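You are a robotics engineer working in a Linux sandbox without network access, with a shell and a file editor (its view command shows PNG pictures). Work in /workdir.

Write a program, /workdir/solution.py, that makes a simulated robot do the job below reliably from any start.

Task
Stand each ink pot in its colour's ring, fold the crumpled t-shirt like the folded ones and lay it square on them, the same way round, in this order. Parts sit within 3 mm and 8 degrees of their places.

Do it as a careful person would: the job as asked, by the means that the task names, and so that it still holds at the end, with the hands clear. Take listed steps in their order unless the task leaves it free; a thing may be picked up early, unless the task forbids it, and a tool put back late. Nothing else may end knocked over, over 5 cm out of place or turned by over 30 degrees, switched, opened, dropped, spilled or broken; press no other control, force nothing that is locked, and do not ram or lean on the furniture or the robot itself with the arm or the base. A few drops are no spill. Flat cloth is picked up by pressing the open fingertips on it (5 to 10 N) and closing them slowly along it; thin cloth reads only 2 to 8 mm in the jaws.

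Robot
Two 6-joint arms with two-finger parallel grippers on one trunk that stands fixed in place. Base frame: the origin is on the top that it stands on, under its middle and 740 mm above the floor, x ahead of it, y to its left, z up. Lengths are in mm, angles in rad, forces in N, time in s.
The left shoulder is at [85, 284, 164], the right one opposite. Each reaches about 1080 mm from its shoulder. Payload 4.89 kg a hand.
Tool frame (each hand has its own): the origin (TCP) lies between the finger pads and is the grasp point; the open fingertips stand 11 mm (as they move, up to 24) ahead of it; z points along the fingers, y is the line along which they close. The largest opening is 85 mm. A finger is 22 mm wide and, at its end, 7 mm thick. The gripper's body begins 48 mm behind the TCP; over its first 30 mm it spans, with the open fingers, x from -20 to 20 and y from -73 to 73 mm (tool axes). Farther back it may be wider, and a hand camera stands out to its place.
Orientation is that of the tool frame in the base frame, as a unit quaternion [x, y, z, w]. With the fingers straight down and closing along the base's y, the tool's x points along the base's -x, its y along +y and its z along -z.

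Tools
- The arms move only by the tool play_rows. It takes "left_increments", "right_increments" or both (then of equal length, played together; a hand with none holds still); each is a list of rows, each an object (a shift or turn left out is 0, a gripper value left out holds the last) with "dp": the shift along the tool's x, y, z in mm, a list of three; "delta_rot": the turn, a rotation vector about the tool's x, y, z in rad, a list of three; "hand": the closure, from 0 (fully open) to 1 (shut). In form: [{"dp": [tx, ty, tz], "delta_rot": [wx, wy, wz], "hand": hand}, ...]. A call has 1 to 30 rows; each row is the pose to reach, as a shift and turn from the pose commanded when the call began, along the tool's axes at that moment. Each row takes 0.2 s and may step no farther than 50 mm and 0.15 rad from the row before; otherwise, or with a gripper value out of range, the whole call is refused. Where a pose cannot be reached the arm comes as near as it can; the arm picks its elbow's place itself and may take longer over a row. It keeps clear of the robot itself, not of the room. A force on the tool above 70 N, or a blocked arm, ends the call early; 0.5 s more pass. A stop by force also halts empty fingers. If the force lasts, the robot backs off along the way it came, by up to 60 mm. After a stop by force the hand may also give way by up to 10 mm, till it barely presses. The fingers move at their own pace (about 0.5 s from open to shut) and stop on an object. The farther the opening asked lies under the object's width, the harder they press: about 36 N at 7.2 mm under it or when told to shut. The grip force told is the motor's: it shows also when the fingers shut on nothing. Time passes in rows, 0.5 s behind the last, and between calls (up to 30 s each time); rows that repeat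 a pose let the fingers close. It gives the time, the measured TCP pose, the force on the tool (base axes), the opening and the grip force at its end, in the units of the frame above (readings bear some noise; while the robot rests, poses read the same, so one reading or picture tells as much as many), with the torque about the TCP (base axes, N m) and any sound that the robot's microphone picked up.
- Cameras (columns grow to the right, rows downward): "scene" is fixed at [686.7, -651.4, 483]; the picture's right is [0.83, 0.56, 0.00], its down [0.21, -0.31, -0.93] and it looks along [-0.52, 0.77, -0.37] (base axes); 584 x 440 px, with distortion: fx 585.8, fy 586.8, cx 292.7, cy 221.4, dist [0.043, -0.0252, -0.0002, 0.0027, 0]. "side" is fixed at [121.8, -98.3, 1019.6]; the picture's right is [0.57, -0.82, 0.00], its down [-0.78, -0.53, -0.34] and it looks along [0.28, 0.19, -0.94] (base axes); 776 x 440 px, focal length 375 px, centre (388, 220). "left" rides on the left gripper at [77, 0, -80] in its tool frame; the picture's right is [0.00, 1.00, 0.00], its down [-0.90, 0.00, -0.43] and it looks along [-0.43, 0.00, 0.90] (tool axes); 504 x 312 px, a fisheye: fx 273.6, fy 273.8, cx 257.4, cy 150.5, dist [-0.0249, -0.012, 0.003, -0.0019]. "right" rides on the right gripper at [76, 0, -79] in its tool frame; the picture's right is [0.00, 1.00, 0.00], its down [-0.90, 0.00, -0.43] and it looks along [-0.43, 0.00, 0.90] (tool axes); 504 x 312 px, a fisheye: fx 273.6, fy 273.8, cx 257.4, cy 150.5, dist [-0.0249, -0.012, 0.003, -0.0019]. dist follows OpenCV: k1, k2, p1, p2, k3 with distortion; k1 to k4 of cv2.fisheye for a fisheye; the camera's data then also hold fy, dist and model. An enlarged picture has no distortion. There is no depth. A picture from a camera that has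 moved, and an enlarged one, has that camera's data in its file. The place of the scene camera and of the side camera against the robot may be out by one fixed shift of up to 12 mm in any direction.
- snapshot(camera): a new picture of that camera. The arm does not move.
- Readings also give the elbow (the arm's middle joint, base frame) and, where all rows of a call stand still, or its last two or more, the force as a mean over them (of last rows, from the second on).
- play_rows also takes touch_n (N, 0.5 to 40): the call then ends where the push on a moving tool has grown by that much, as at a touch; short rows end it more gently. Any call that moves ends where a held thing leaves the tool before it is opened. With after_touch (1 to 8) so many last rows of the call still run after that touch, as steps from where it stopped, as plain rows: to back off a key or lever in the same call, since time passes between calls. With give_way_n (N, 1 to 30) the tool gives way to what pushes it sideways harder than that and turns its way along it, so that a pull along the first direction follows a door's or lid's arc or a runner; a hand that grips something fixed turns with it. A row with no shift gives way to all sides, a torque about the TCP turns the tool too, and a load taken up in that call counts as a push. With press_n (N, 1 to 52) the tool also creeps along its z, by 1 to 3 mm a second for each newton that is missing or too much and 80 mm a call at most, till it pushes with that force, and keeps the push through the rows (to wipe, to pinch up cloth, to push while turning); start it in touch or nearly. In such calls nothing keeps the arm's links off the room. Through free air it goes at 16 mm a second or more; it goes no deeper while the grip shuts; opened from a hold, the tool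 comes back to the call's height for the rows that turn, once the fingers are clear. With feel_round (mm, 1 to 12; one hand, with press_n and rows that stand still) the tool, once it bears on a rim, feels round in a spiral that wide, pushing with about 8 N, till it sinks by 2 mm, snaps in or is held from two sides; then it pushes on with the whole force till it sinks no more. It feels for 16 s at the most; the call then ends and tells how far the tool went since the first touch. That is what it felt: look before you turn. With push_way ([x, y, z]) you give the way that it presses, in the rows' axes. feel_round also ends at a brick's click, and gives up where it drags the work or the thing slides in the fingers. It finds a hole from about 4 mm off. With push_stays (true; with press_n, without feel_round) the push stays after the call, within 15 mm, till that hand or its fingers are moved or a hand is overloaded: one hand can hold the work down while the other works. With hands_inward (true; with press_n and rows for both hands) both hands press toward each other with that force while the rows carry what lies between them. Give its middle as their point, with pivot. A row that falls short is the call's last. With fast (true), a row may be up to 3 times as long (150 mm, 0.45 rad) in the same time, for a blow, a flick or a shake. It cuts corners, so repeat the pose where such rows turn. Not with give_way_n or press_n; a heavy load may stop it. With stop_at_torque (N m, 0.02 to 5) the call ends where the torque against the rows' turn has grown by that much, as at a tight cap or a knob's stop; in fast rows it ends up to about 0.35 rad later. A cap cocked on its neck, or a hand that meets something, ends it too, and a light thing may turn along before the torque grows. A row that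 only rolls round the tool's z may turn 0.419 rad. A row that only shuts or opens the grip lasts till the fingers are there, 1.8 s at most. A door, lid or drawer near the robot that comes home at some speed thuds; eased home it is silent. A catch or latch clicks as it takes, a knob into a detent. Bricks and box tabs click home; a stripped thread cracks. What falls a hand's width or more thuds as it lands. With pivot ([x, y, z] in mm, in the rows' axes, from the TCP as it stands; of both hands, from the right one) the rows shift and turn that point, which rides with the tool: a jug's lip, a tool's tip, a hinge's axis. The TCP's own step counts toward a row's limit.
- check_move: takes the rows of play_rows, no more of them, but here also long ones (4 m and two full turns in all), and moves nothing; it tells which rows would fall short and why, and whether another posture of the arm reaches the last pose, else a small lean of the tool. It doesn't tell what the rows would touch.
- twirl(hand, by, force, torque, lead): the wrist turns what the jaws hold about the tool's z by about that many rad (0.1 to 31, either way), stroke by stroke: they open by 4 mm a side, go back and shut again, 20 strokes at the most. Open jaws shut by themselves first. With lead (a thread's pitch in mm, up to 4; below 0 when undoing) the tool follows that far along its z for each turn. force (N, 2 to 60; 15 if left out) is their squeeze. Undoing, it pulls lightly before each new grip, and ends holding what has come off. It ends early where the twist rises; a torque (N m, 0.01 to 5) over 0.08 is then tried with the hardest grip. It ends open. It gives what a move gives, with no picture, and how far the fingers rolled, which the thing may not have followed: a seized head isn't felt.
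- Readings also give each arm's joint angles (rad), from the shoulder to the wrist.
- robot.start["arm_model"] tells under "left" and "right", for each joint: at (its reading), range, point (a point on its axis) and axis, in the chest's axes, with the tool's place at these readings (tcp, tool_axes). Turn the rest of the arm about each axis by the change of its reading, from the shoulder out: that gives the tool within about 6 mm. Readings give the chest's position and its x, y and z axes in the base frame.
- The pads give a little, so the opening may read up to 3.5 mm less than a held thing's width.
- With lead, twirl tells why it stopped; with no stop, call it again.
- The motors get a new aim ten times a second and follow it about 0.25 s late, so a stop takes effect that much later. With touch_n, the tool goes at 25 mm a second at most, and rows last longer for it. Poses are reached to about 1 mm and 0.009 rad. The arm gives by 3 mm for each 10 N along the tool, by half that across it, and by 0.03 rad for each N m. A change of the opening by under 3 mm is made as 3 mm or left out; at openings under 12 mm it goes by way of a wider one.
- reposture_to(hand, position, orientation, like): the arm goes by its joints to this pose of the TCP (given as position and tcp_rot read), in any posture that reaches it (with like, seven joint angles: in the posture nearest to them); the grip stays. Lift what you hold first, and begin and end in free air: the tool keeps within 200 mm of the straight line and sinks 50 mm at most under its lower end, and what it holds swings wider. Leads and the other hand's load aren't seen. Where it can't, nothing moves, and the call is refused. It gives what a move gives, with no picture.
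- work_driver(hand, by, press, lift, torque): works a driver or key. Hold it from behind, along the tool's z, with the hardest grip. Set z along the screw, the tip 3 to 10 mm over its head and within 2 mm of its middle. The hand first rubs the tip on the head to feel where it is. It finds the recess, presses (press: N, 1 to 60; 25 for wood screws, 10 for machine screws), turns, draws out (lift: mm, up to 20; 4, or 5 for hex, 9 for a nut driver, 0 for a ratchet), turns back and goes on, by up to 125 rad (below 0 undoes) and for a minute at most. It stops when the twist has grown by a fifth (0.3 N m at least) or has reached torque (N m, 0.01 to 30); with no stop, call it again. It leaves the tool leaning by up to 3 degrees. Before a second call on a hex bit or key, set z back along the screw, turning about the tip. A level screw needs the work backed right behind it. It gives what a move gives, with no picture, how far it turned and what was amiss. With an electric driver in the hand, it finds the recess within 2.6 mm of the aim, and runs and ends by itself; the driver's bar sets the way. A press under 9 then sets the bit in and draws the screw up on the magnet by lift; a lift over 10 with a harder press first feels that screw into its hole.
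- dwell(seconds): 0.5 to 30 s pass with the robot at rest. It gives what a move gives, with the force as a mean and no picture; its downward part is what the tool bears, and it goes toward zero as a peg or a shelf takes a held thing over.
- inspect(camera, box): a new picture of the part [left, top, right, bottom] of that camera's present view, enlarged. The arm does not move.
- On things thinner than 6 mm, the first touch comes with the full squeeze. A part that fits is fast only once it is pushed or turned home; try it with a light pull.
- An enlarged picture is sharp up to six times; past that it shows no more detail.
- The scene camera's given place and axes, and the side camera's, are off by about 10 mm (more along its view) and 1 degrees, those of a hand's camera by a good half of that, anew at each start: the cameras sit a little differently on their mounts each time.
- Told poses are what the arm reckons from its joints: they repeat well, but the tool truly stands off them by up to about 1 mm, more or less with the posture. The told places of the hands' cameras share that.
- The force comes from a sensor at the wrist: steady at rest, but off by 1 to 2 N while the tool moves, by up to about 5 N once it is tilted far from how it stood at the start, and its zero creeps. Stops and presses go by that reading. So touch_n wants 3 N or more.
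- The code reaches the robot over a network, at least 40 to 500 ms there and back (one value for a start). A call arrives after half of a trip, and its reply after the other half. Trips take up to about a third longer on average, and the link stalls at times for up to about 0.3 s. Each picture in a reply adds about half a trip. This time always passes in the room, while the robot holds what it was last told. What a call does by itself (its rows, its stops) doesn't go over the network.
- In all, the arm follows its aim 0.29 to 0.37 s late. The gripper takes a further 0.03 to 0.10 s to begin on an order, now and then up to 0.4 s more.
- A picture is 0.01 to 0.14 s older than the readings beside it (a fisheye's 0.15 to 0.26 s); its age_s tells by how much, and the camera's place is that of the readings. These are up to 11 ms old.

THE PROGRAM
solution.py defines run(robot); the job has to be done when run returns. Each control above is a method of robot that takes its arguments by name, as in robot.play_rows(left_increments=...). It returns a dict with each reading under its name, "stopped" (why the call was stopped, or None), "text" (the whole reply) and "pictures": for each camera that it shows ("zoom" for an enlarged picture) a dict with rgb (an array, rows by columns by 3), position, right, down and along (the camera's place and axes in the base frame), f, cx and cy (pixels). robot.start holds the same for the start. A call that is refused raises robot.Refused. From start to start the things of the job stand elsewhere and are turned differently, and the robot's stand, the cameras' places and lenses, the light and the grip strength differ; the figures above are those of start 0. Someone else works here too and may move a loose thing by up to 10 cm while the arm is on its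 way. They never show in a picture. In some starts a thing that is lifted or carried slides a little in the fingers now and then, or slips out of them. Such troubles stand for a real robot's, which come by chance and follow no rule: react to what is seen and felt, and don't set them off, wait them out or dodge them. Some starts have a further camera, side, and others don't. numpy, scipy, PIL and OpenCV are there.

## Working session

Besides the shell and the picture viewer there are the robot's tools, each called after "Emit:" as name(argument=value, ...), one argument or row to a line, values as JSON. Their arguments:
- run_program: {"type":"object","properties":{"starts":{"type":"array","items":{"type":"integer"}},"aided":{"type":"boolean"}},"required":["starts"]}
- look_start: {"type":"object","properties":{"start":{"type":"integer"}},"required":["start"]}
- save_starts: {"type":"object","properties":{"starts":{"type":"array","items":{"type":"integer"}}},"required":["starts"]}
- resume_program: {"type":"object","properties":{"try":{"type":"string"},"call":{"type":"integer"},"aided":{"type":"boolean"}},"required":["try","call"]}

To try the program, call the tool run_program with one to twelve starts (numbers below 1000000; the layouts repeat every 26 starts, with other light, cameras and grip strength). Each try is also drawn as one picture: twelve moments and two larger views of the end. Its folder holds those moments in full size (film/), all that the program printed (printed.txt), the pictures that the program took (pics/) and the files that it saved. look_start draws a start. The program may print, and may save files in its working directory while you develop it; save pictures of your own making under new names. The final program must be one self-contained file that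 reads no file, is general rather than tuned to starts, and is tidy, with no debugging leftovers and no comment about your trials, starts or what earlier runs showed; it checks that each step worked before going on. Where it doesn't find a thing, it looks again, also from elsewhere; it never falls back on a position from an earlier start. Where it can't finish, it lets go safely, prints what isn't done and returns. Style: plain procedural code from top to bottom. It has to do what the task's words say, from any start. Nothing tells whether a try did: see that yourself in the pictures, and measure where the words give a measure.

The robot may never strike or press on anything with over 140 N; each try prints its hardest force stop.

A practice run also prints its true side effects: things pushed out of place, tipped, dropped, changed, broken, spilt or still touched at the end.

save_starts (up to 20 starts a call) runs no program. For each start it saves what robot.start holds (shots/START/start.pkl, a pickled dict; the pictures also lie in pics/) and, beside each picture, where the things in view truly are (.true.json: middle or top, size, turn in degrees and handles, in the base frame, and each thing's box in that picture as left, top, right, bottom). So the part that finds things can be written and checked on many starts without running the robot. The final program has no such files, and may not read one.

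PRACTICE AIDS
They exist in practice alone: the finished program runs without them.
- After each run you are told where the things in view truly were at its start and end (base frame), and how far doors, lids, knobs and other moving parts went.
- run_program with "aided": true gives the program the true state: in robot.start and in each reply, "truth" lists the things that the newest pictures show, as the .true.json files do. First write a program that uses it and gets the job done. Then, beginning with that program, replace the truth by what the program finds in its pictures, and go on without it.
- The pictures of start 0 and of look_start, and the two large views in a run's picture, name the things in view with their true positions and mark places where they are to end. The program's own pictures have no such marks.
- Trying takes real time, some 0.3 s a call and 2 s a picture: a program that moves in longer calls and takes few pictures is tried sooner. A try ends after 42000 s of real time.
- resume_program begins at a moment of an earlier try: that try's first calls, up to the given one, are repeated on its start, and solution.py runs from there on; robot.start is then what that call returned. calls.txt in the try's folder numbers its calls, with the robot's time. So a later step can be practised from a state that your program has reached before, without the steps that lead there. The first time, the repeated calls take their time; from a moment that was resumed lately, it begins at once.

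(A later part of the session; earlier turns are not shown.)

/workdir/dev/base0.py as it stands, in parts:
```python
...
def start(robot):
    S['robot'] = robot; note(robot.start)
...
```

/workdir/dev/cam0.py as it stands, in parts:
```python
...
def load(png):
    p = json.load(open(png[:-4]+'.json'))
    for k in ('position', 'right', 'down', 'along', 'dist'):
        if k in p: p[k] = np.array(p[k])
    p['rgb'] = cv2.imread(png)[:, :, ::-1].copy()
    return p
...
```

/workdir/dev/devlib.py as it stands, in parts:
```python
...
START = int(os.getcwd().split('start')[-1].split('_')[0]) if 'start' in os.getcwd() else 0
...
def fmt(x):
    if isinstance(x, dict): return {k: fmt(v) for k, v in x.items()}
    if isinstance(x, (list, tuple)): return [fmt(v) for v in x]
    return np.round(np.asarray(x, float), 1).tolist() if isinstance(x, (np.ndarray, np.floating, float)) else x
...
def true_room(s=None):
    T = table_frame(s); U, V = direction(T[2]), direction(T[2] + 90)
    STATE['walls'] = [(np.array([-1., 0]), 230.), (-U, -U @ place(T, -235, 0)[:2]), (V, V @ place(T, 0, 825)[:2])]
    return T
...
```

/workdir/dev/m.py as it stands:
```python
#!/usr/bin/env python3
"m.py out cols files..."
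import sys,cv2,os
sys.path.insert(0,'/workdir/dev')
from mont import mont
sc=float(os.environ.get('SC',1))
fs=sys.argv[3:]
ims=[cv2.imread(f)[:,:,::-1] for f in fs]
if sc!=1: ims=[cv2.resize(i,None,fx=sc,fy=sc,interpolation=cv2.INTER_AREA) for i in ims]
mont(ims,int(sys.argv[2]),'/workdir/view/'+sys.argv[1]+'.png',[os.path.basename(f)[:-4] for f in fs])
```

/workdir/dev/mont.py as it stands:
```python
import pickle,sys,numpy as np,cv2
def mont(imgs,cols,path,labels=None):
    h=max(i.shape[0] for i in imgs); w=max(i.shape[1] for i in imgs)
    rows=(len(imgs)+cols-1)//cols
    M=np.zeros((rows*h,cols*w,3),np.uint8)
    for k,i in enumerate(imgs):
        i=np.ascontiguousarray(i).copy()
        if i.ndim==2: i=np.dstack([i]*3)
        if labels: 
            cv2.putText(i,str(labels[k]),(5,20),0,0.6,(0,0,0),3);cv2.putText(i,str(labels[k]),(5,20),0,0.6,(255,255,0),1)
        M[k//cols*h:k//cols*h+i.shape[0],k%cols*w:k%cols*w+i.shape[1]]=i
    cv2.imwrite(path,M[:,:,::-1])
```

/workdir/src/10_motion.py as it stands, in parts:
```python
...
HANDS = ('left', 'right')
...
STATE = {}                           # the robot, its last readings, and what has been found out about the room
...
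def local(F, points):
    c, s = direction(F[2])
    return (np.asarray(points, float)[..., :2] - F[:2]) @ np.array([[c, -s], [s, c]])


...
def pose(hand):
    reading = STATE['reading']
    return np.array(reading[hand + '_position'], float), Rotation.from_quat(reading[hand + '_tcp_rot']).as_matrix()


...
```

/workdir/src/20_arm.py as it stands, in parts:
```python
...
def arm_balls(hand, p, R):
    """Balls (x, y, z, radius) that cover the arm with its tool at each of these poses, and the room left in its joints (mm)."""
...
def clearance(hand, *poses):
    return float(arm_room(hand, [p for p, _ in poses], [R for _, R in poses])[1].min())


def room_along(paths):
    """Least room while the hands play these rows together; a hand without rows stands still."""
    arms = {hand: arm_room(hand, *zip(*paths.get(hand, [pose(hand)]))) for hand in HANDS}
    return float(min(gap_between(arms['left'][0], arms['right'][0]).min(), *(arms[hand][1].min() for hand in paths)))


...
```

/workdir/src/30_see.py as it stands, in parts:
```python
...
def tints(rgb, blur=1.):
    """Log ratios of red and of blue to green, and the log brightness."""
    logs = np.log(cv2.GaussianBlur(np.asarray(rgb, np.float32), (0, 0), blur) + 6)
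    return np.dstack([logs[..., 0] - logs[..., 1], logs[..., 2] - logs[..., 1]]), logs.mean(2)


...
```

Emit:
run_program(
  starts=[0,3,22,9,1,2,8,4],
  aided=true,
)

```text
start 0: the program ran to its end; ended at 34 s after 19 calls; force stops 0; side effects: none; picture: runs/029_start0/film.png
truly, at the start (base frame, mm): red ink pot middle [502.0, -12.0, 25.0], turned -88.0 degrees; orange ink pot middle [257.0, -74.0, 25.0], turned 173.0 degrees; green ink pot middle [318.0, -2.0, 25.0], turned 147.0 degrees; teal ink pot middle [393.0, 12.0, 25.0], turned -10.0 degrees; black ink pot middle [357.0, -82.0, 25.0], turned 174.0 degrees; crumpled cream t-shirt middle [307.0, 216.0, 21.0], its own corners (two of the hem, then the upper outer ends) [[347.0, 204.0, 2.0], [361.0, 223.0, 2.0], [309.0, 313.0, 1.0], [400.0, 116.0, 2.0]], the middle of its top edge [301.0, 168.0, 1.0], 29% lying open; ink pot rack middle [377.0, -175.0, 10.0], turned 90.0 degrees
truly, at the end (base frame, mm): red ink pot middle [502.0, -12.0, 25.0], turned -88.0 degrees; orange ink pot middle [257.0, -74.0, 25.0], turned 173.0 degrees; green ink pot middle [318.0, -2.0, 25.0], turned 147.0 degrees; teal ink pot middle [393.0, 12.0, 25.0], turned -10.0 degrees; black ink pot middle [357.0, -82.0, 25.0], turned 174.0 degrees; crumpled cream t-shirt middle [307.0, 216.0, 21.0], its own corners (two of the hem, then the upper outer ends) [[347.0, 204.0, 2.0], [361.0, 223.0, 2.0], [309.0, 313.0, 1.0], [400.0, 116.0, 2.0]], the middle of its top edge [301.0, 168.0, 1.0], 29% lying open; folded cream t-shirt middle [362.0, 615.0, 31.0], turned 91.0 degrees; folded cream t-shirt middle [352.0, 611.0, 10.0], turned 89.0 degrees

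start 3: the program ran to its end; ended at 35 s after 19 calls; force stops 0; side effects: none; picture: runs/029_start3/film.png
truly, at the start (base frame, mm): red ink pot middle [134.0, -288.0, 25.0], turned 131.0 degrees; orange ink pot middle [215.0, -76.0, 25.0], turned -28.0 degrees; green ink pot middle [212.0, -233.0, 25.0], turned 115.0 degrees; teal ink pot middle [407.0, -151.0, 25.0], turned -24.0 degrees; black ink pot middle [262.0, -157.0, 25.0], turned 43.0 degrees; crumpled cream t-shirt middle [311.0, 59.0, 21.0], its own corners (two of the hem, then the upper outer ends) [[350.0, 45.0, 3.0], [366.0, 63.0, 2.0], [316.0, 155.0, 1.0], [401.0, -44.0, 2.0]], the middle of its top edge [303.0, 10.0, 1.0], 29% lying open; ink pot rack middle [327.0, -325.0, 10.0], turned 90.0 degrees
truly, at the end (base frame, mm): red ink pot middle [134.0, -288.0, 25.0], turned 131.0 degrees; orange ink pot middle [215.0, -76.0, 25.0], turned -28.0 degrees; green ink pot middle [212.0, -233.0, 25.0], turned 115.0 degrees; teal ink pot middle [407.0, -151.0, 25.0], turned -24.0 degrees; black ink pot middle [262.0, -157.0, 25.0], turned 43.0 degrees; crumpled cream t-shirt middle [311.0, 59.0, 21.0], its own corners (two of the hem, then the upper outer ends) [[350.0, 45.0, 3.0], [366.0, 63.0, 2.0], [316.0, 155.0, 1.0], [401.0, -44.0, 2.0]], the middle of its top edge [303.0, 10.0, 1.0], 29% lying open; folded cream t-shirt middle [312.0, 465.0, 31.0], turned 91.0 degrees; folded cream t-shirt middle [302.0, 461.0, 10.0], turned 89.0 degrees

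start 22: the program ran to its end; ended at 39 s after 19 calls; force stops 0; side effects: none; picture: runs/029_start22/film.png
truly, at the start (base frame, mm): red ink pot middle [289.0, 50.0, 25.0], turned 164.0 degrees; orange ink pot middle [211.0, 23.0, 25.0], turned 107.0 degrees; green ink pot middle [389.0, 7.0, 25.0], turned 22.0 degrees; teal ink pot middle [271.0, -13.0, 25.0], turned 104.0 degrees; black ink pot middle [110.0, -52.0, 25.0], turned -119.0 degrees; crumpled cream t-shirt middle [276.0, 185.0, 21.0], its own corners (two of the hem, then the upper outer ends) [[315.0, 170.0, 2.0], [331.0, 189.0, 2.0], [282.0, 281.0, 1.0], [365.0, 81.0, 2.0]], the middle of its top edge [268.0, 137.0, 1.0], 28% lying open; ink pot rack middle [277.0, -175.0, 10.0], turned 90.0 degrees; folded cream t-shirt middle [262.0, 615.0, 31.0], turned 91.0 degrees
truly, at the end (base frame, mm): red ink pot middle [289.0, 50.0, 25.0], turned 164.0 degrees; orange ink pot middle [211.0, 23.0, 25.0], turned 107.0 degrees; green ink pot middle [389.0, 7.0, 25.0], turned 22.0 degrees; teal ink pot middle [271.0, -13.0, 25.0], turned 104.0 degrees; black ink pot middle [110.0, -52.0, 25.0], turned -119.0 degrees; crumpled cream t-shirt middle [276.0, 185.0, 21.0], its own corners (two of the hem, then the upper outer ends) [[315.0, 170.0, 2.0], [331.0, 189.0, 2.0], [282.0, 281.0, 1.0], [365.0, 81.0, 2.0]], the middle of its top edge [268.0, 137.0, 1.0], 28% lying open; folded cream t-shirt middle [262.0, 615.0, 31.0], turned 91.0 degrees; folded cream t-shirt middle [252.0, 611.0, 10.0], turned 89.0 degrees

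start 9: the program ran to its end; ended at 32 s after 22 calls; force stops 0; side effects: pressed on window with the arm or base; picture: runs/029_start9/film.png
truly, at the start (base frame, mm): red ink pot middle [373.0, 37.0, 25.0], turned 105.0 degrees; orange ink pot middle [162.0, 128.0, 25.0], turned -120.0 degrees; green ink pot middle [309.0, -90.0, 25.0], turned -115.0 degrees; teal ink pot middle [435.0, -20.0, 25.0], turned -130.0 degrees; black ink pot middle [291.0, -23.0, 25.0], turned -70.0 degrees; crumpled cream t-shirt middle [471.0, 140.0, 21.0], its own corners (two of the hem, then the upper outer ends) [[492.0, 104.0, 2.0], [515.0, 108.0, 2.0], [537.0, 210.0, 1.0], [474.0, 4.0, 1.0]], the middle of its top edge [434.0, 108.0, 1.0], 28% lying open; folded cream t-shirt middle [761.0, 461.0, 31.0], turned 46.0 degrees; folded cream t-shirt middle [751.0, 466.0, 10.0], turned 44.0 degrees; ink pot rack middle [214.0, -107.0, 10.0], turned 45.0 degrees
truly, at the end (base frame, mm): red ink pot middle [373.0, 37.0, 25.0], turned 105.0 degrees; orange ink pot middle [162.0, 128.0, 25.0], turned -120.0 degrees; green ink pot middle [309.0, -90.0, 25.0], turned -115.0 degrees; teal ink pot middle [435.0, -20.0, 25.0], turned -130.0 degrees; black ink pot middle [291.0, -23.0, 25.0], turned -70.0 degrees; crumpled cream t-shirt middle [471.0, 140.0, 21.0], its own corners (two of the hem, then the upper outer ends) [[492.0, 104.0, 2.0], [515.0, 108.0, 2.0], [537.0, 210.0, 1.0], [474.0, 4.0, 1.0]], the middle of its top edge [434.0, 108.0, 1.0], 28% lying open; folded cream t-shirt middle [761.0, 461.0, 31.0], turned 46.0 degrees; folded cream t-shirt middle [751.0, 466.0, 10.0], turned 44.0 degrees

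start 1: the program ran to its end; ended at 30 s after 22 calls; force stops 0; side effects: none; picture: runs/029_start1/film.png
truly, at the start (base frame, mm): red ink pot middle [381.0, 58.0, 25.0], turned 75.0 degrees; orange ink pot middle [442.0, -134.0, 25.0], turned -171.0 degrees; green ink pot middle [552.0, 36.0, 25.0], turned 86.0 degrees; teal ink pot middle [452.0, 34.0, 25.0], turned 47.0 degrees; black ink pot middle [499.0, -10.0, 25.0], turned 166.0 degrees; crumpled cream t-shirt middle [588.0, 244.0, 21.0], its own corners (two of the hem, then the upper outer ends) [[618.0, 215.0, 3.0], [639.0, 226.0, 2.0], [631.0, 330.0, 1.0], [629.0, 113.0, 2.0]], the middle of its top edge [561.0, 202.0, 1.0], 29% lying open; folded cream t-shirt middle [832.0, 532.0, 31.0], turned 46.0 degrees; folded cream t-shirt middle [822.0, 537.0, 10.0], turned 44.0 degrees
truly, at the end (base frame, mm): red ink pot middle [381.0, 58.0, 25.0], turned 75.0 degrees; orange ink pot middle [442.0, -134.0, 25.0], turned -171.0 degrees; green ink pot middle [552.0, 36.0, 25.0], turned 86.0 degrees; teal ink pot middle [452.0, 34.0, 25.0], turned 47.0 degrees; black ink pot middle [499.0, -10.0, 25.0], turned 166.0 degrees; crumpled cream t-shirt middle [588.0, 244.0, 21.0], its own corners (two of the hem, then the upper outer ends) [[618.0, 215.0, 3.0], [639.0, 226.0, 2.0], [631.0, 330.0, 1.0], [629.0, 113.0, 2.0]], the middle of its top edge [561.0, 202.0, 1.0], 29% lying open; folded cream t-shirt middle [832.0, 532.0, 31.0], turned 46.0 degrees; folded cream t-shirt middle [822.0, 537.0, 10.0], turned 44.0 degrees

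start 2: the program ran to its end; ended at 36 s after 22 calls; force stops 0; side effects: none; picture: runs/029_start2/film.png
truly, at the start (base frame, mm): red ink pot middle [513.0, 487.0, 25.0], turned -143.0 degrees; orange ink pot middle [636.0, 421.0, 25.0], turned -142.0 degrees; green ink pot middle [739.0, 296.0, 25.0], turned -90.0 degrees; teal ink pot middle [631.0, 298.0, 25.0], turned 145.0 degrees; black ink pot middle [663.0, 354.0, 25.0], turned -59.0 degrees; crumpled cream t-shirt middle [760.0, 542.0, 21.0], its own corners (two of the hem, then the upper outer ends) [[762.0, 501.0, 2.0], [786.0, 494.0, 2.0], [850.0, 576.0, 1.0], [701.0, 419.0, 2.0]], the middle of its top edge [712.0, 530.0, 1.0], 28% lying open; ink pot rack middle [532.0, 211.0, 10.0], turned 45.0 degrees
truly, at the end (base frame, mm): red ink pot middle [513.0, 487.0, 25.0], turned -143.0 degrees; orange ink pot middle [636.0, 421.0, 25.0], turned -142.0 degrees; green ink pot middle [739.0, 296.0, 25.0], turned -90.0 degrees; teal ink pot middle [631.0, 298.0, 25.0], turned 145.0 degrees; black ink pot middle [663.0, 354.0, 25.0], turned -59.0 degrees; crumpled cream t-shirt middle [760.0, 542.0, 21.0], its own corners (two of the hem, then the upper outer ends) [[762.0, 501.0, 2.0], [786.0, 494.0, 2.0], [850.0, 576.0, 1.0], [701.0, 419.0, 2.0]], the middle of its top edge [712.0, 530.0, 1.0], 28% lying open; folded cream t-shirt middle [1079.0, 780.0, 31.0], turned 46.0 degrees; folded cream t-shirt middle [1069.0, 784.0, 10.0], turned 44.0 degrees

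start 8: the program ran to its end; ended at 36 s after 19 calls; force stops 0; side effects: none; picture: runs/029_start8/film.png
truly, at the start (base frame, mm): red ink pot middle [405.0, -16.0, 25.0], turned -23.0 degrees; orange ink pot middle [158.0, -113.0, 25.0], turned -178.0 degrees; green ink pot middle [417.0, -95.0, 25.0], turned 125.0 degrees; teal ink pot middle [509.0, -17.0, 25.0], turned 164.0 degrees; black ink pot middle [304.0, -36.0, 25.0], turned -127.0 degrees; crumpled cream t-shirt middle [341.0, 282.0, 21.0], its own corners (two of the hem, then the upper outer ends) [[382.0, 277.0, 2.0], [393.0, 299.0, 2.0], [324.0, 377.0, 1.0], [452.0, 202.0, 1.0]], the middle of its top edge [344.0, 233.0, 1.0], 28% lying open; ink pot rack middle [377.0, -175.0, 10.0], turned 90.0 degrees
truly, at the end (base frame, mm): red ink pot middle [405.0, -16.0, 25.0], turned -23.0 degrees; orange ink pot middle [158.0, -113.0, 25.0], turned -178.0 degrees; green ink pot middle [417.0, -95.0, 25.0], turned 125.0 degrees; teal ink pot middle [509.0, -17.0, 25.0], turned 164.0 degrees; black ink pot middle [304.0, -36.0, 25.0], turned -127.0 degrees; crumpled cream t-shirt middle [341.0, 282.0, 21.0], its own corners (two of the hem, then the upper outer ends) [[382.0, 277.0, 2.0], [393.0, 299.0, 2.0], [324.0, 377.0, 1.0], [452.0, 202.0, 1.0]], the middle of its top edge [344.0, 233.0, 1.0], 28% lying open; folded cream t-shirt middle [362.0, 615.0, 31.0], turned 91.0 degrees; folded cream t-shirt middle [352.0, 611.0, 10.0], turned 89.0 degrees

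start 4: the program ran to its end; ended at 37 s after 19 calls; force stops 0; side effects: none; picture: runs/029_start4/film.png
truly, at the start (base frame, mm): red ink pot middle [277.0, 27.0, 25.0], turned -24.0 degrees; orange ink pot middle [411.0, -36.0, 25.0], turned -102.0 degrees; green ink pot middle [517.0, 131.0, 25.0], turned -178.0 degrees; teal ink pot middle [155.0, 35.0, 25.0], turned -175.0 degrees; black ink pot middle [533.0, -105.0, 25.0], turned 37.0 degrees; crumpled cream t-shirt middle [376.0, 238.0, 21.0], its own corners (two of the hem, then the upper outer ends) [[418.0, 236.0, 2.0], [427.0, 259.0, 2.0], [352.0, 331.0, 1.0], [493.0, 167.0, 2.0]], the middle of its top edge [383.0, 190.0, 1.0], 29% lying open; ink pot rack middle [377.0, -175.0, 10.0], turned 90.0 degrees; folded cream t-shirt middle [362.0, 615.0, 31.0], turned 91.0 degrees
truly, at the end (base frame, mm): red ink pot middle [277.0, 27.0, 25.0], turned -24.0 degrees; orange ink pot middle [411.0, -36.0, 25.0], turned -102.0 degrees; green ink pot middle [517.0, 131.0, 25.0], turned -178.0 degrees; teal ink pot middle [155.0, 35.0, 25.0], turned -175.0 degrees; black ink pot middle [533.0, -105.0, 25.0], turned 37.0 degrees; crumpled cream t-shirt middle [376.0, 238.0, 21.0], its own corners (two of the hem, then the upper outer ends) [[418.0, 236.0, 2.0], [427.0, 259.0, 2.0], [352.0, 331.0, 1.0], [493.0, 167.0, 2.0]], the middle of its top edge [383.0, 190.0, 1.0], 29% lying open; folded cream t-shirt middle [362.0, 615.0, 31.0], turned 91.0 degrees; folded cream t-shirt middle [352.0, 611.0, 10.0], turned 89.0 degrees
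```

```bash
cd /workdir; cut -c1-330 runs/029_start9/log.txt | grep -v pic; grep -l TEXT runs/029*/log.txt; SC=0.8 python3 dev/m.py a 3 $(ls runs/029_start9/film/*.png | sed -n '2p;4p;6p;8p;9p;10p')
```

```text
room 0.0
room 0.0
   travel room 80.7
  #1 t=2.2 real=5 rows=6  l:[490, 436, 486] e=1 F=[0.7, -0.5, 0.1] w=85.1 r:[465, -220, 485] e=0 F=[1.5, 0.3, 0.0] w=85.1  
room 23.2
room 20.0
   travel room 30.4
  #4 t=4.9 real=16 rows=6  l:[719, 556, 466] e=1 F=[0.0, 0.4, 0.0] w=85.1 r:[485, -14, 467] e=1 F=[1.5, 0.1, 0.3] w=85.1  
room 0.0
   travel room 63.2
  #7 t=7.9 real=26 rows=8  l:[476, 659, 259] e=1 F=[-0.1, -0.5, 0.2] w=85.1 r:[239, -57, 304] e=1 F=[1.1, -0.5, 0.9] w=85.1  
room 0.0
   travel room 63.2
  #9 t=10.8 real=35 rows=9  l:[476, 660, 260] e=1 F=[0.3, 0.0, -0.2] w=85.1 r:[175, -67, 124] e=1 F=[0.8, -0.3, 1.0] w=85.1  
room 0.0
   travel room 63.2
  #11 t=15.6 real=47 rows=18  l:[476, 660, 260] e=1 F=[0.3, -0.1, 0.4] w=85.1 r:[270, -113, 124] e=1 F=[1.2, 0.4, 0.1] w=85.1  
room 42.7
   travel room 22.6
  #13 t=21.2 real=60 rows=21  l:[317, -58, 303] e=114 F=[-0.2, 0.0, 0.6] w=85.1 r:[460, -655, 246] e=82 F=[0.7, -0.9, 0.3] w=85.1 stopped in row 21 (left hand): the arm was blocked (upper arm on something outsi 
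  TEXT time_s: 21.2 | left_position: [316.7, -57.8, 302.9] | left_tcp_rot: [0.513, 0.858, 0.024, -0.016] | left_force: [-0.2, 0.0, 0.6] | left_torque: [0.0, -0.02, 0.01] | left_width: 85.1 | left_finger_force: 0.1 | left_ ... ut the tool's z of: [3.142, -2.793] | the left upper arm leant on something, up to 431 N | chest positio
room 0.0
   travel room 45.1
  #15 t=24.0 real=67 rows=8  l:[270, -111, 124] e=0 F=[0.7, -0.3, 0.4] w=85.1 r:[428, -729, 260] e=1 F=[0.5, 0.2, 0.1] w=85.1  
room 277.3
   travel room 45.0
  #17 t=25.3 real=72 rows=1  l:[270, -111, 124] e=0 F=[0.5, -0.2, 0.4] w=85.1 r:[427, -728, 260] e=1 F=[0.9, 0.3, 0.6] w=85.1  
room 0.0
   travel room 52.9
  #19 t=28.2 real=80 rows=9  l:[512, 113, 331] e=1 F=[0.3, 0.0, -0.6] w=85.1 r:[428, -729, 260] e=0 F=[1.1, -0.2, 0.7] w=85.1  
room 10.0
   travel room 97.0
  #21 t=31.4 real=89 rows=10  l:[755, 461, 303] e=3 F=[-0.1, -0.3, 0.3] w=85.1 r:[428, -729, 260] e=0 F=[0.8, 0.2, 0.3] w=85.1  
runs/029_start1/log.txt
runs/029_start9/log.txt
```

View /workdir/view/a.png

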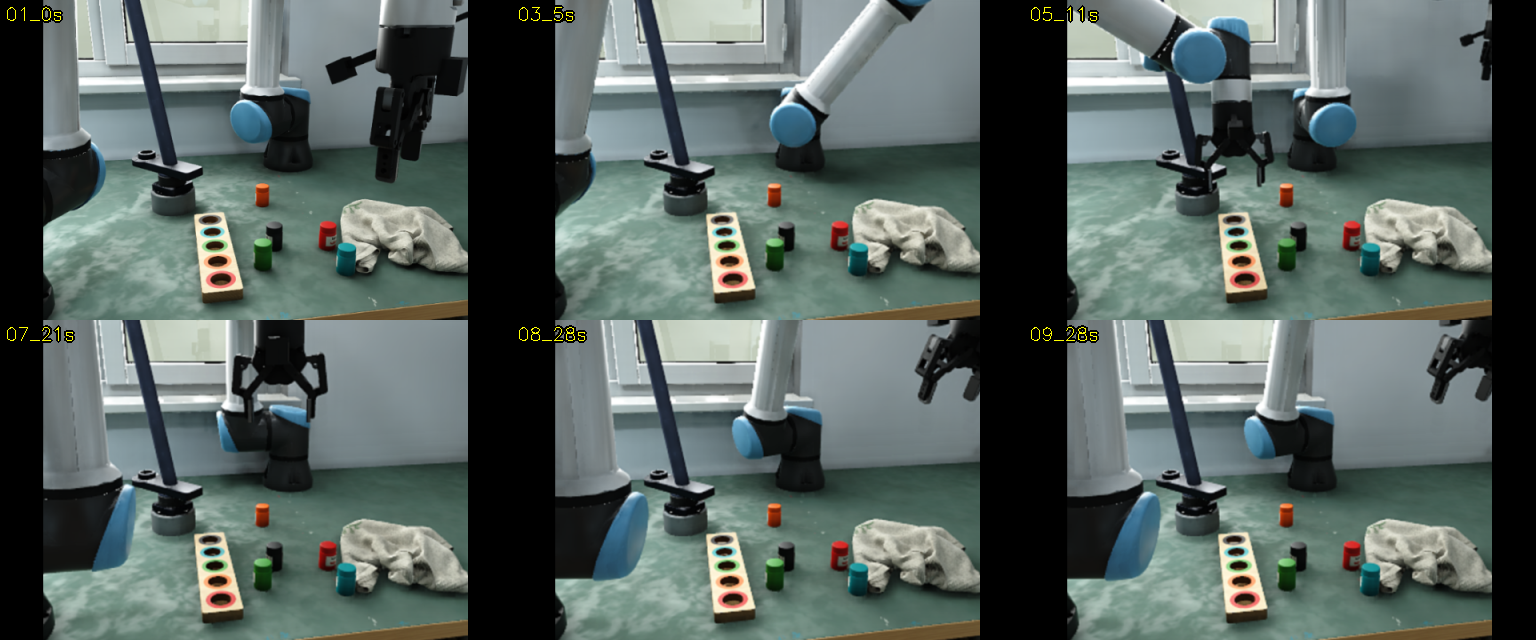

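```bash
cd /workdir; grep -B3 -A2 TEXT runs/029_start1/log.txt | cut -c1-900; cat > dev/env.py <<'EOF'
"exec this: loads src + devlib into the caller's globals, logs to stdout"
import os,sys,glob,pickle
os.makedirs('/tmp/e_start0',exist_ok=True); os.chdir('/tmp/e_start0')
for f in sorted(glob.glob('/workdir/src/[0-9]*.py'))+['/workdir/dev/devlib.py']: exec(compile(open(f).read(),f,'exec'))
sys.path.insert(0,'/workdir/dev'); from mont import mont
def log(*a):
    if not os.environ.get('QUIET'): print(*[fmt(x) for x in a])
def fresh(s):
    global START; START=s
    STATE.clear(); st=pickle.load(open(f'/workdir/shots/{s%26}/start.pkl','rb'))
    STATE.update(reading=st, walls=[], blocks=[], mount={h: np.zeros(6) for h in HANDS}); return true_room(s)
def pics(pattern):
    return [pickle.load(open(f,'rb'))+(f,) for f in sorted(glob.glob('/workdir/runs/'+pattern))]
def show(ims,cols,labs=None,name='a'): mont([np.clip(i,0,255).astype(np.uint8) for i in ims],cols,f'/workdir/view/{name}.png',labs or ['']*len(ims))
np.set_printoptions(precision=1,suppress=True,linewidth=170)
EOF
cat > /tmp/a.py <<'EOF'
exec(open('/workdir/dev/env.py').read())
for s in (9,1):
    T=fresh(s)
    for f in glob.glob(f'/workdir/runs/029_start{s}/short*.pkl'):
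        paths,r=pickle.load(open(f,'rb')); STATE['reading']=r
        print(r['text'][-900:])
        for h in HANDS:
            b=arm_balls(h,*pose(h))[0][0]; q=local(T,b)
            print(h, np.c_[q,b[:,2],q[:,0]-b[:,3]][[1,2,3,6,7,8]].tolist().__repr__()[:0], np.c_[q,b[:,2],q[:,0]-b[:,3]][[1,2,3,6,7,8]], clearance(h,pose(h)))
        print([round(room_along({h:paths[h][k:k+1] for h in paths})) for k in range(len(paths['left']))])
        print('left',[round(clearance('left',p)) for p in paths['left']]); print([round(np.linalg.norm(p[0]-pose('left')[0])) for p in paths['left']])
        print(r['left_joint angles'], r['left_elbow'], arm_balls('left',*pose('left'))[0][0][3:6])
EOF
python3 /tmp/a.py
```

```text
room 43.5
   travel room 20.8
  #17 t=24.7 real=68 rows=18  l:[294, -64, 124] e=49 F=[-0.2, 0.4, -0.1] w=85.2 r:[427, -728, 260] e=1 F=[0.0, -0.1, 0.3] w=85.2 stopped in row 12 (left hand): the arm was blocked (upper arm on something outsi 
  TEXT time_s: 24.7 | left_position: [293.9, -64.0, 124.1] | left_tcp_rot: [0.579, 0.814, 0.028, -0.033] | left_force: [-0.2, 0.4, -0.1] | left_torque: [-0.01, -0.04, -0.01] | left_width: 85.2 | left_finger_force: 0.2 | l ... bout the tool's z of: [3.316, -2.793] | the left upper arm leant on something, up to 39 N | chest position: [-0.1, 0.2, 164.0] | chest axes: [[1.0, -0.0001, -0.0001], [0.0001, 1.0, -0.0001], [0.0001, 0.0001, 1.0]] | hardest press of base, trunk or arm so far: 31 N | stops so far: 2 | stopped in row 12 (left hand): the arm was blocked (upper arm on something outside); the commanded pose is now the measured one
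  pic my/010_rackl call 18
room 0.0
r_force: 0.1
left_joint angles: [0.845, 0.115, 0.0, 1.552, 1.62, 1.607, -0.232]
left_elbow: [86.8, 378.9, 586.0]
right_position: [459.8, -654.7, 246.5]
right_tcp_rot: [0.312, 0.95, -0.003, -0.008]
right_force: [0.7, -0.9, 0.3]
right_torque: [0.12, 0.07, 0.01]
right_width: 85.1
right_finger_force: 0.2
right_joint angles: [-0.819, -0.075, 0.0, 1.897, 1.81, 1.583, -0.183]
right_elbow: [43.1, -392.1, 588.1]
left joints allow a turn about the tool's z of: [2.793, -3.142]
right joints allow a turn about the tool's z of: [3.142, -2.793]
the left upper arm leant on something, up to 431 N
chest position: [-0.1, 0.2, 164.1]
chest axes: [[1.0, 0.0002, -0.0003], [-0.0002, 1.0, 0.0001], [0.0003, -0.0001, 1.0]]
hardest press of base, trunk or arm so far: 401 N
stops so far: 1
stopped in row 21 (left hand): the arm was blocked (upper arm on something outside); the commanded pose is now the measured one
left  [[-104.5   88.8  164.  -172.5]
 [-112.9  -49.   164.  -184.9]
 [ -64.5  -53.9  586.2 -136.5]
 [-103.2  -49.6  248.4 -155.2]
 [ -93.4  -50.2  332.9 -145.4]
 [ -83.7  -50.8  417.3 -135.7]] 50.146901507797395
right  [[ 489.4 -505.2  164.   421.4]
 [ 493.6 -367.3  164.   421.6]
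 [ 461.8 -364.3  587.8  389.8]
 [ 487.3 -367.1  248.8  435.3]
 [ 480.9 -366.9  333.5  428.9]
 [ 474.5 -366.7  418.3  422.5]] 97.0
[67, 66, 66, 67, 68, 70, 73, 76, 79, 83, 87, 91, 96, 97, 90, 79, 67, 56, 45, 33, 23]
left [67, 66, 66, 67, 68, 70, 73, 76, 79, 83, 87, 91, 96, 97, 90, 79, 67, 56, 45, 33, 23]
[706, 673, 640, 605, 568, 531, 492, 452, 411, 370, 328, 285, 242, 198, 153, 109, 64, 20, 25, 70, 114]
[0.845, 0.115, 0.0, 1.552, 1.62, 1.607, -0.232] [86.8, 378.9, 586.0] [[-12.5 290.8 586.2  72. ]
 [ 43.6 340.5 586.2  62. ]
 [ 92.2 383.6 586.2  62. ]]
er_force: 0.2
left_joint angles: [0.885, 0.253, 0.0, 1.861, 2.033, 1.607, -0.347]
left_elbow: [122.0, 333.1, 574.9]
right_position: [427.4, -727.9, 260.2]
right_tcp_rot: [0.344, 0.939, -0.001, -0.002]
right_force: [0.0, -0.1, 0.3]
right_torque: [0.0, 0.0, 0.0]
right_width: 85.2
right_finger_force: 0.1
right_joint angles: [-0.977, -0.049, 0.0, 1.841, 1.789, 1.576, -0.278]
right_elbow: [54.0, -399.0, 588.9]
left joints allow a turn about the tool's z of: [2.618, -3.316]
right joints allow a turn about the tool's z of: [3.316, -2.793]
the left upper arm leant on something, up to 39 N
chest position: [-0.1, 0.2, 164.0]
chest axes: [[1.0, -0.0001, -0.0001], [0.0001, 1.0, -0.0001], [0.0001, 0.0001, 1.0]]
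hardest press of base, trunk or arm so far: 31 N
stops so far: 2
stopped in row 12 (left hand): the arm was blocked (upper arm on something outside); the commanded pose is now the measured one
left  [[-104.5  -11.7  164.  -172.5]
 [-118.5 -149.   164.  -190.5]
 [ -12.7 -161.7  575.4  -84.7]
 [ -97.3 -151.1  246.3 -149.3]
 [ -76.1 -153.3  328.6 -128.1]
 [ -54.9 -155.4  410.9 -106.9]] 44.52269862598666
right  [[ 489.4 -605.6  164.   421.4]
 [ 515.8 -470.2  164.   443.8]
 [ 495.3 -464.1  588.5  423.3]
 [ 511.6 -469.4  248.9  459.6]
 [ 507.5 -468.5  333.8  455.5]
 [ 503.3 -467.7  418.7  451.3]] 97.0
[70, 67, 64, 61, 59, 56, 53, 50, 47, 44, 41, 38, 35, 32, 29, 27, 24, 21]
left [70, 67, 64, 61, 59, 56, 53, 50, 47, 44, 41, 38, 35, 32, 29, 27, 24, 21]
[51, 45, 39, 33, 27, 22, 16, 10, 4, 2, 7, 13, 19, 25, 31, 37, 43, 49]
[0.885, 0.253, 0.0, 1.861, 2.033, 1.607, -0.347] [122.0, 333.1, 574.9] [[ 18.8 249.  575.4  72. ]
 [ 76.9 296.4 575.4  62. ]
 [127.3 337.5 575.4  62. ]]
```

```bash
cd /workdir; SC=0.6 python3 dev/m.py a 4 runs/029_start{0,3,22,8,4}/my/00[12]_survey.png runs/029_start{9,1,2}/my/00[1-4]_survey.png
```

```text
(no output)
```

View /workdir/view/a.png

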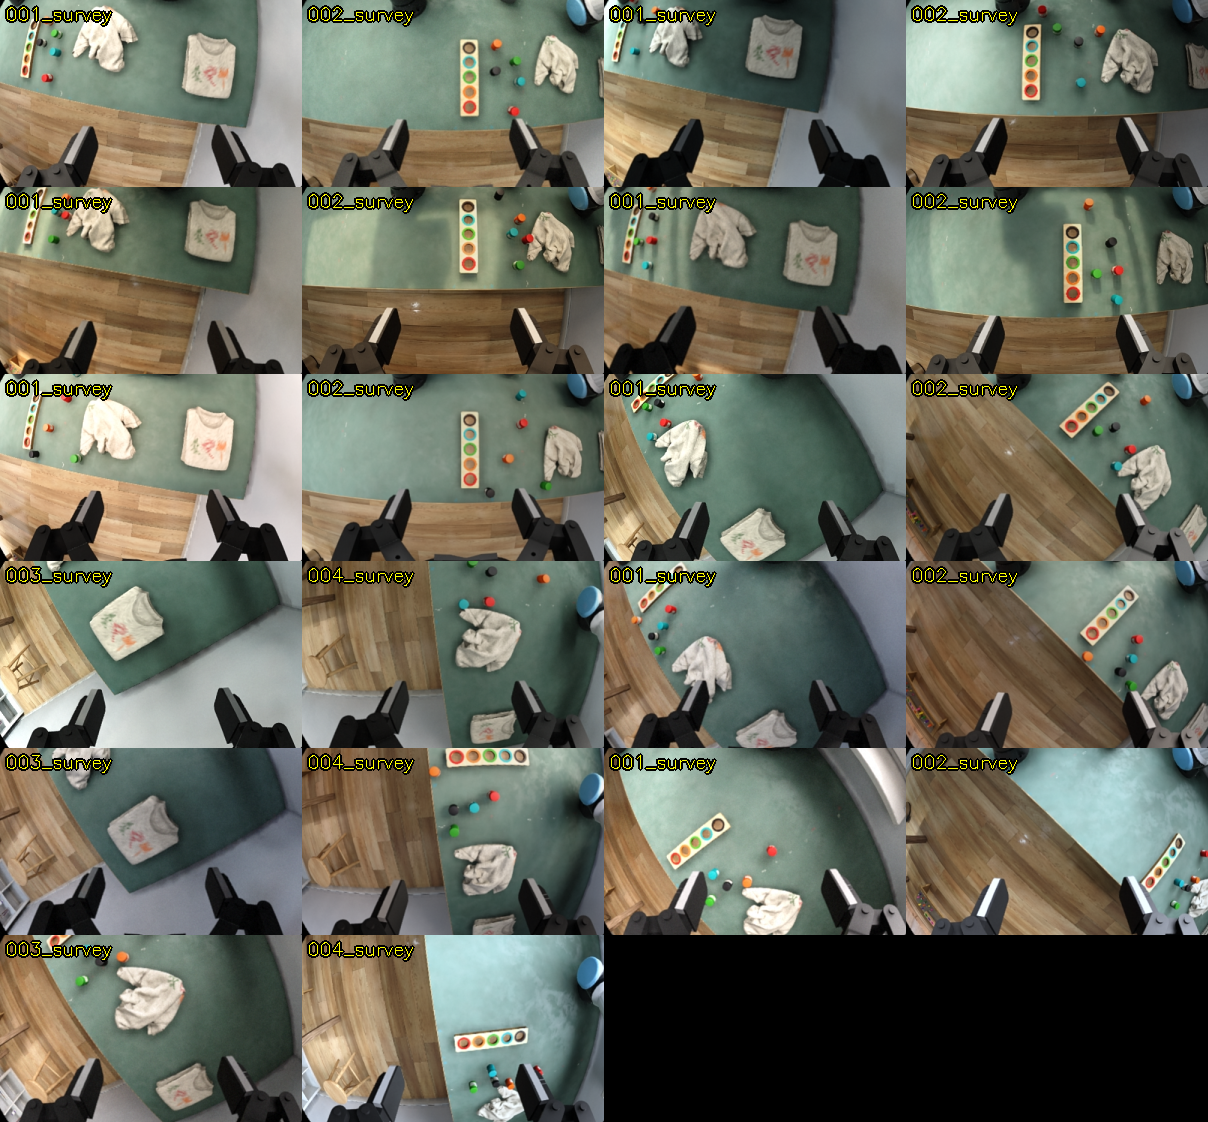

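```bash
cd /workdir
sed -i 's/(np.array(\[-1., 0\]), 230.), (-U, -U @ place(T, -235, 0)\[:2\])/(np.array([-1., 0]), 165.), (-U, -U @ place(T, -165, 0)[:2])/' dev/devlib.py
cat > /tmp/a.py <<'EOF'
exec(open('/workdir/dev/env.py').read())
ims=[];labs=[]
for s in (0,3,22,8,4,9,1,2):
    T=fresh(s)
    for p,r,t,f in pics(f'029_start{s}/my/00[123]_survey.pkl'):
        tint,light=tints(p['rgb'],1.5); g=-tint.sum(2)/2
        im=cv2.applyColorMap(np.clip((g+0.1)/0.4*255,0,255).astype(np.uint8),cv2.COLORMAP_JET)[...,::-1]*(0.4+0.6*p['clear'][...,None])
        ims.append(cv2.resize(im,None,fx=.6,fy=.6)); labs.append(f'{s}')
show(ims,4,labs)
EOF
python3 /tmp/a.py
```

```text
(no output)
```

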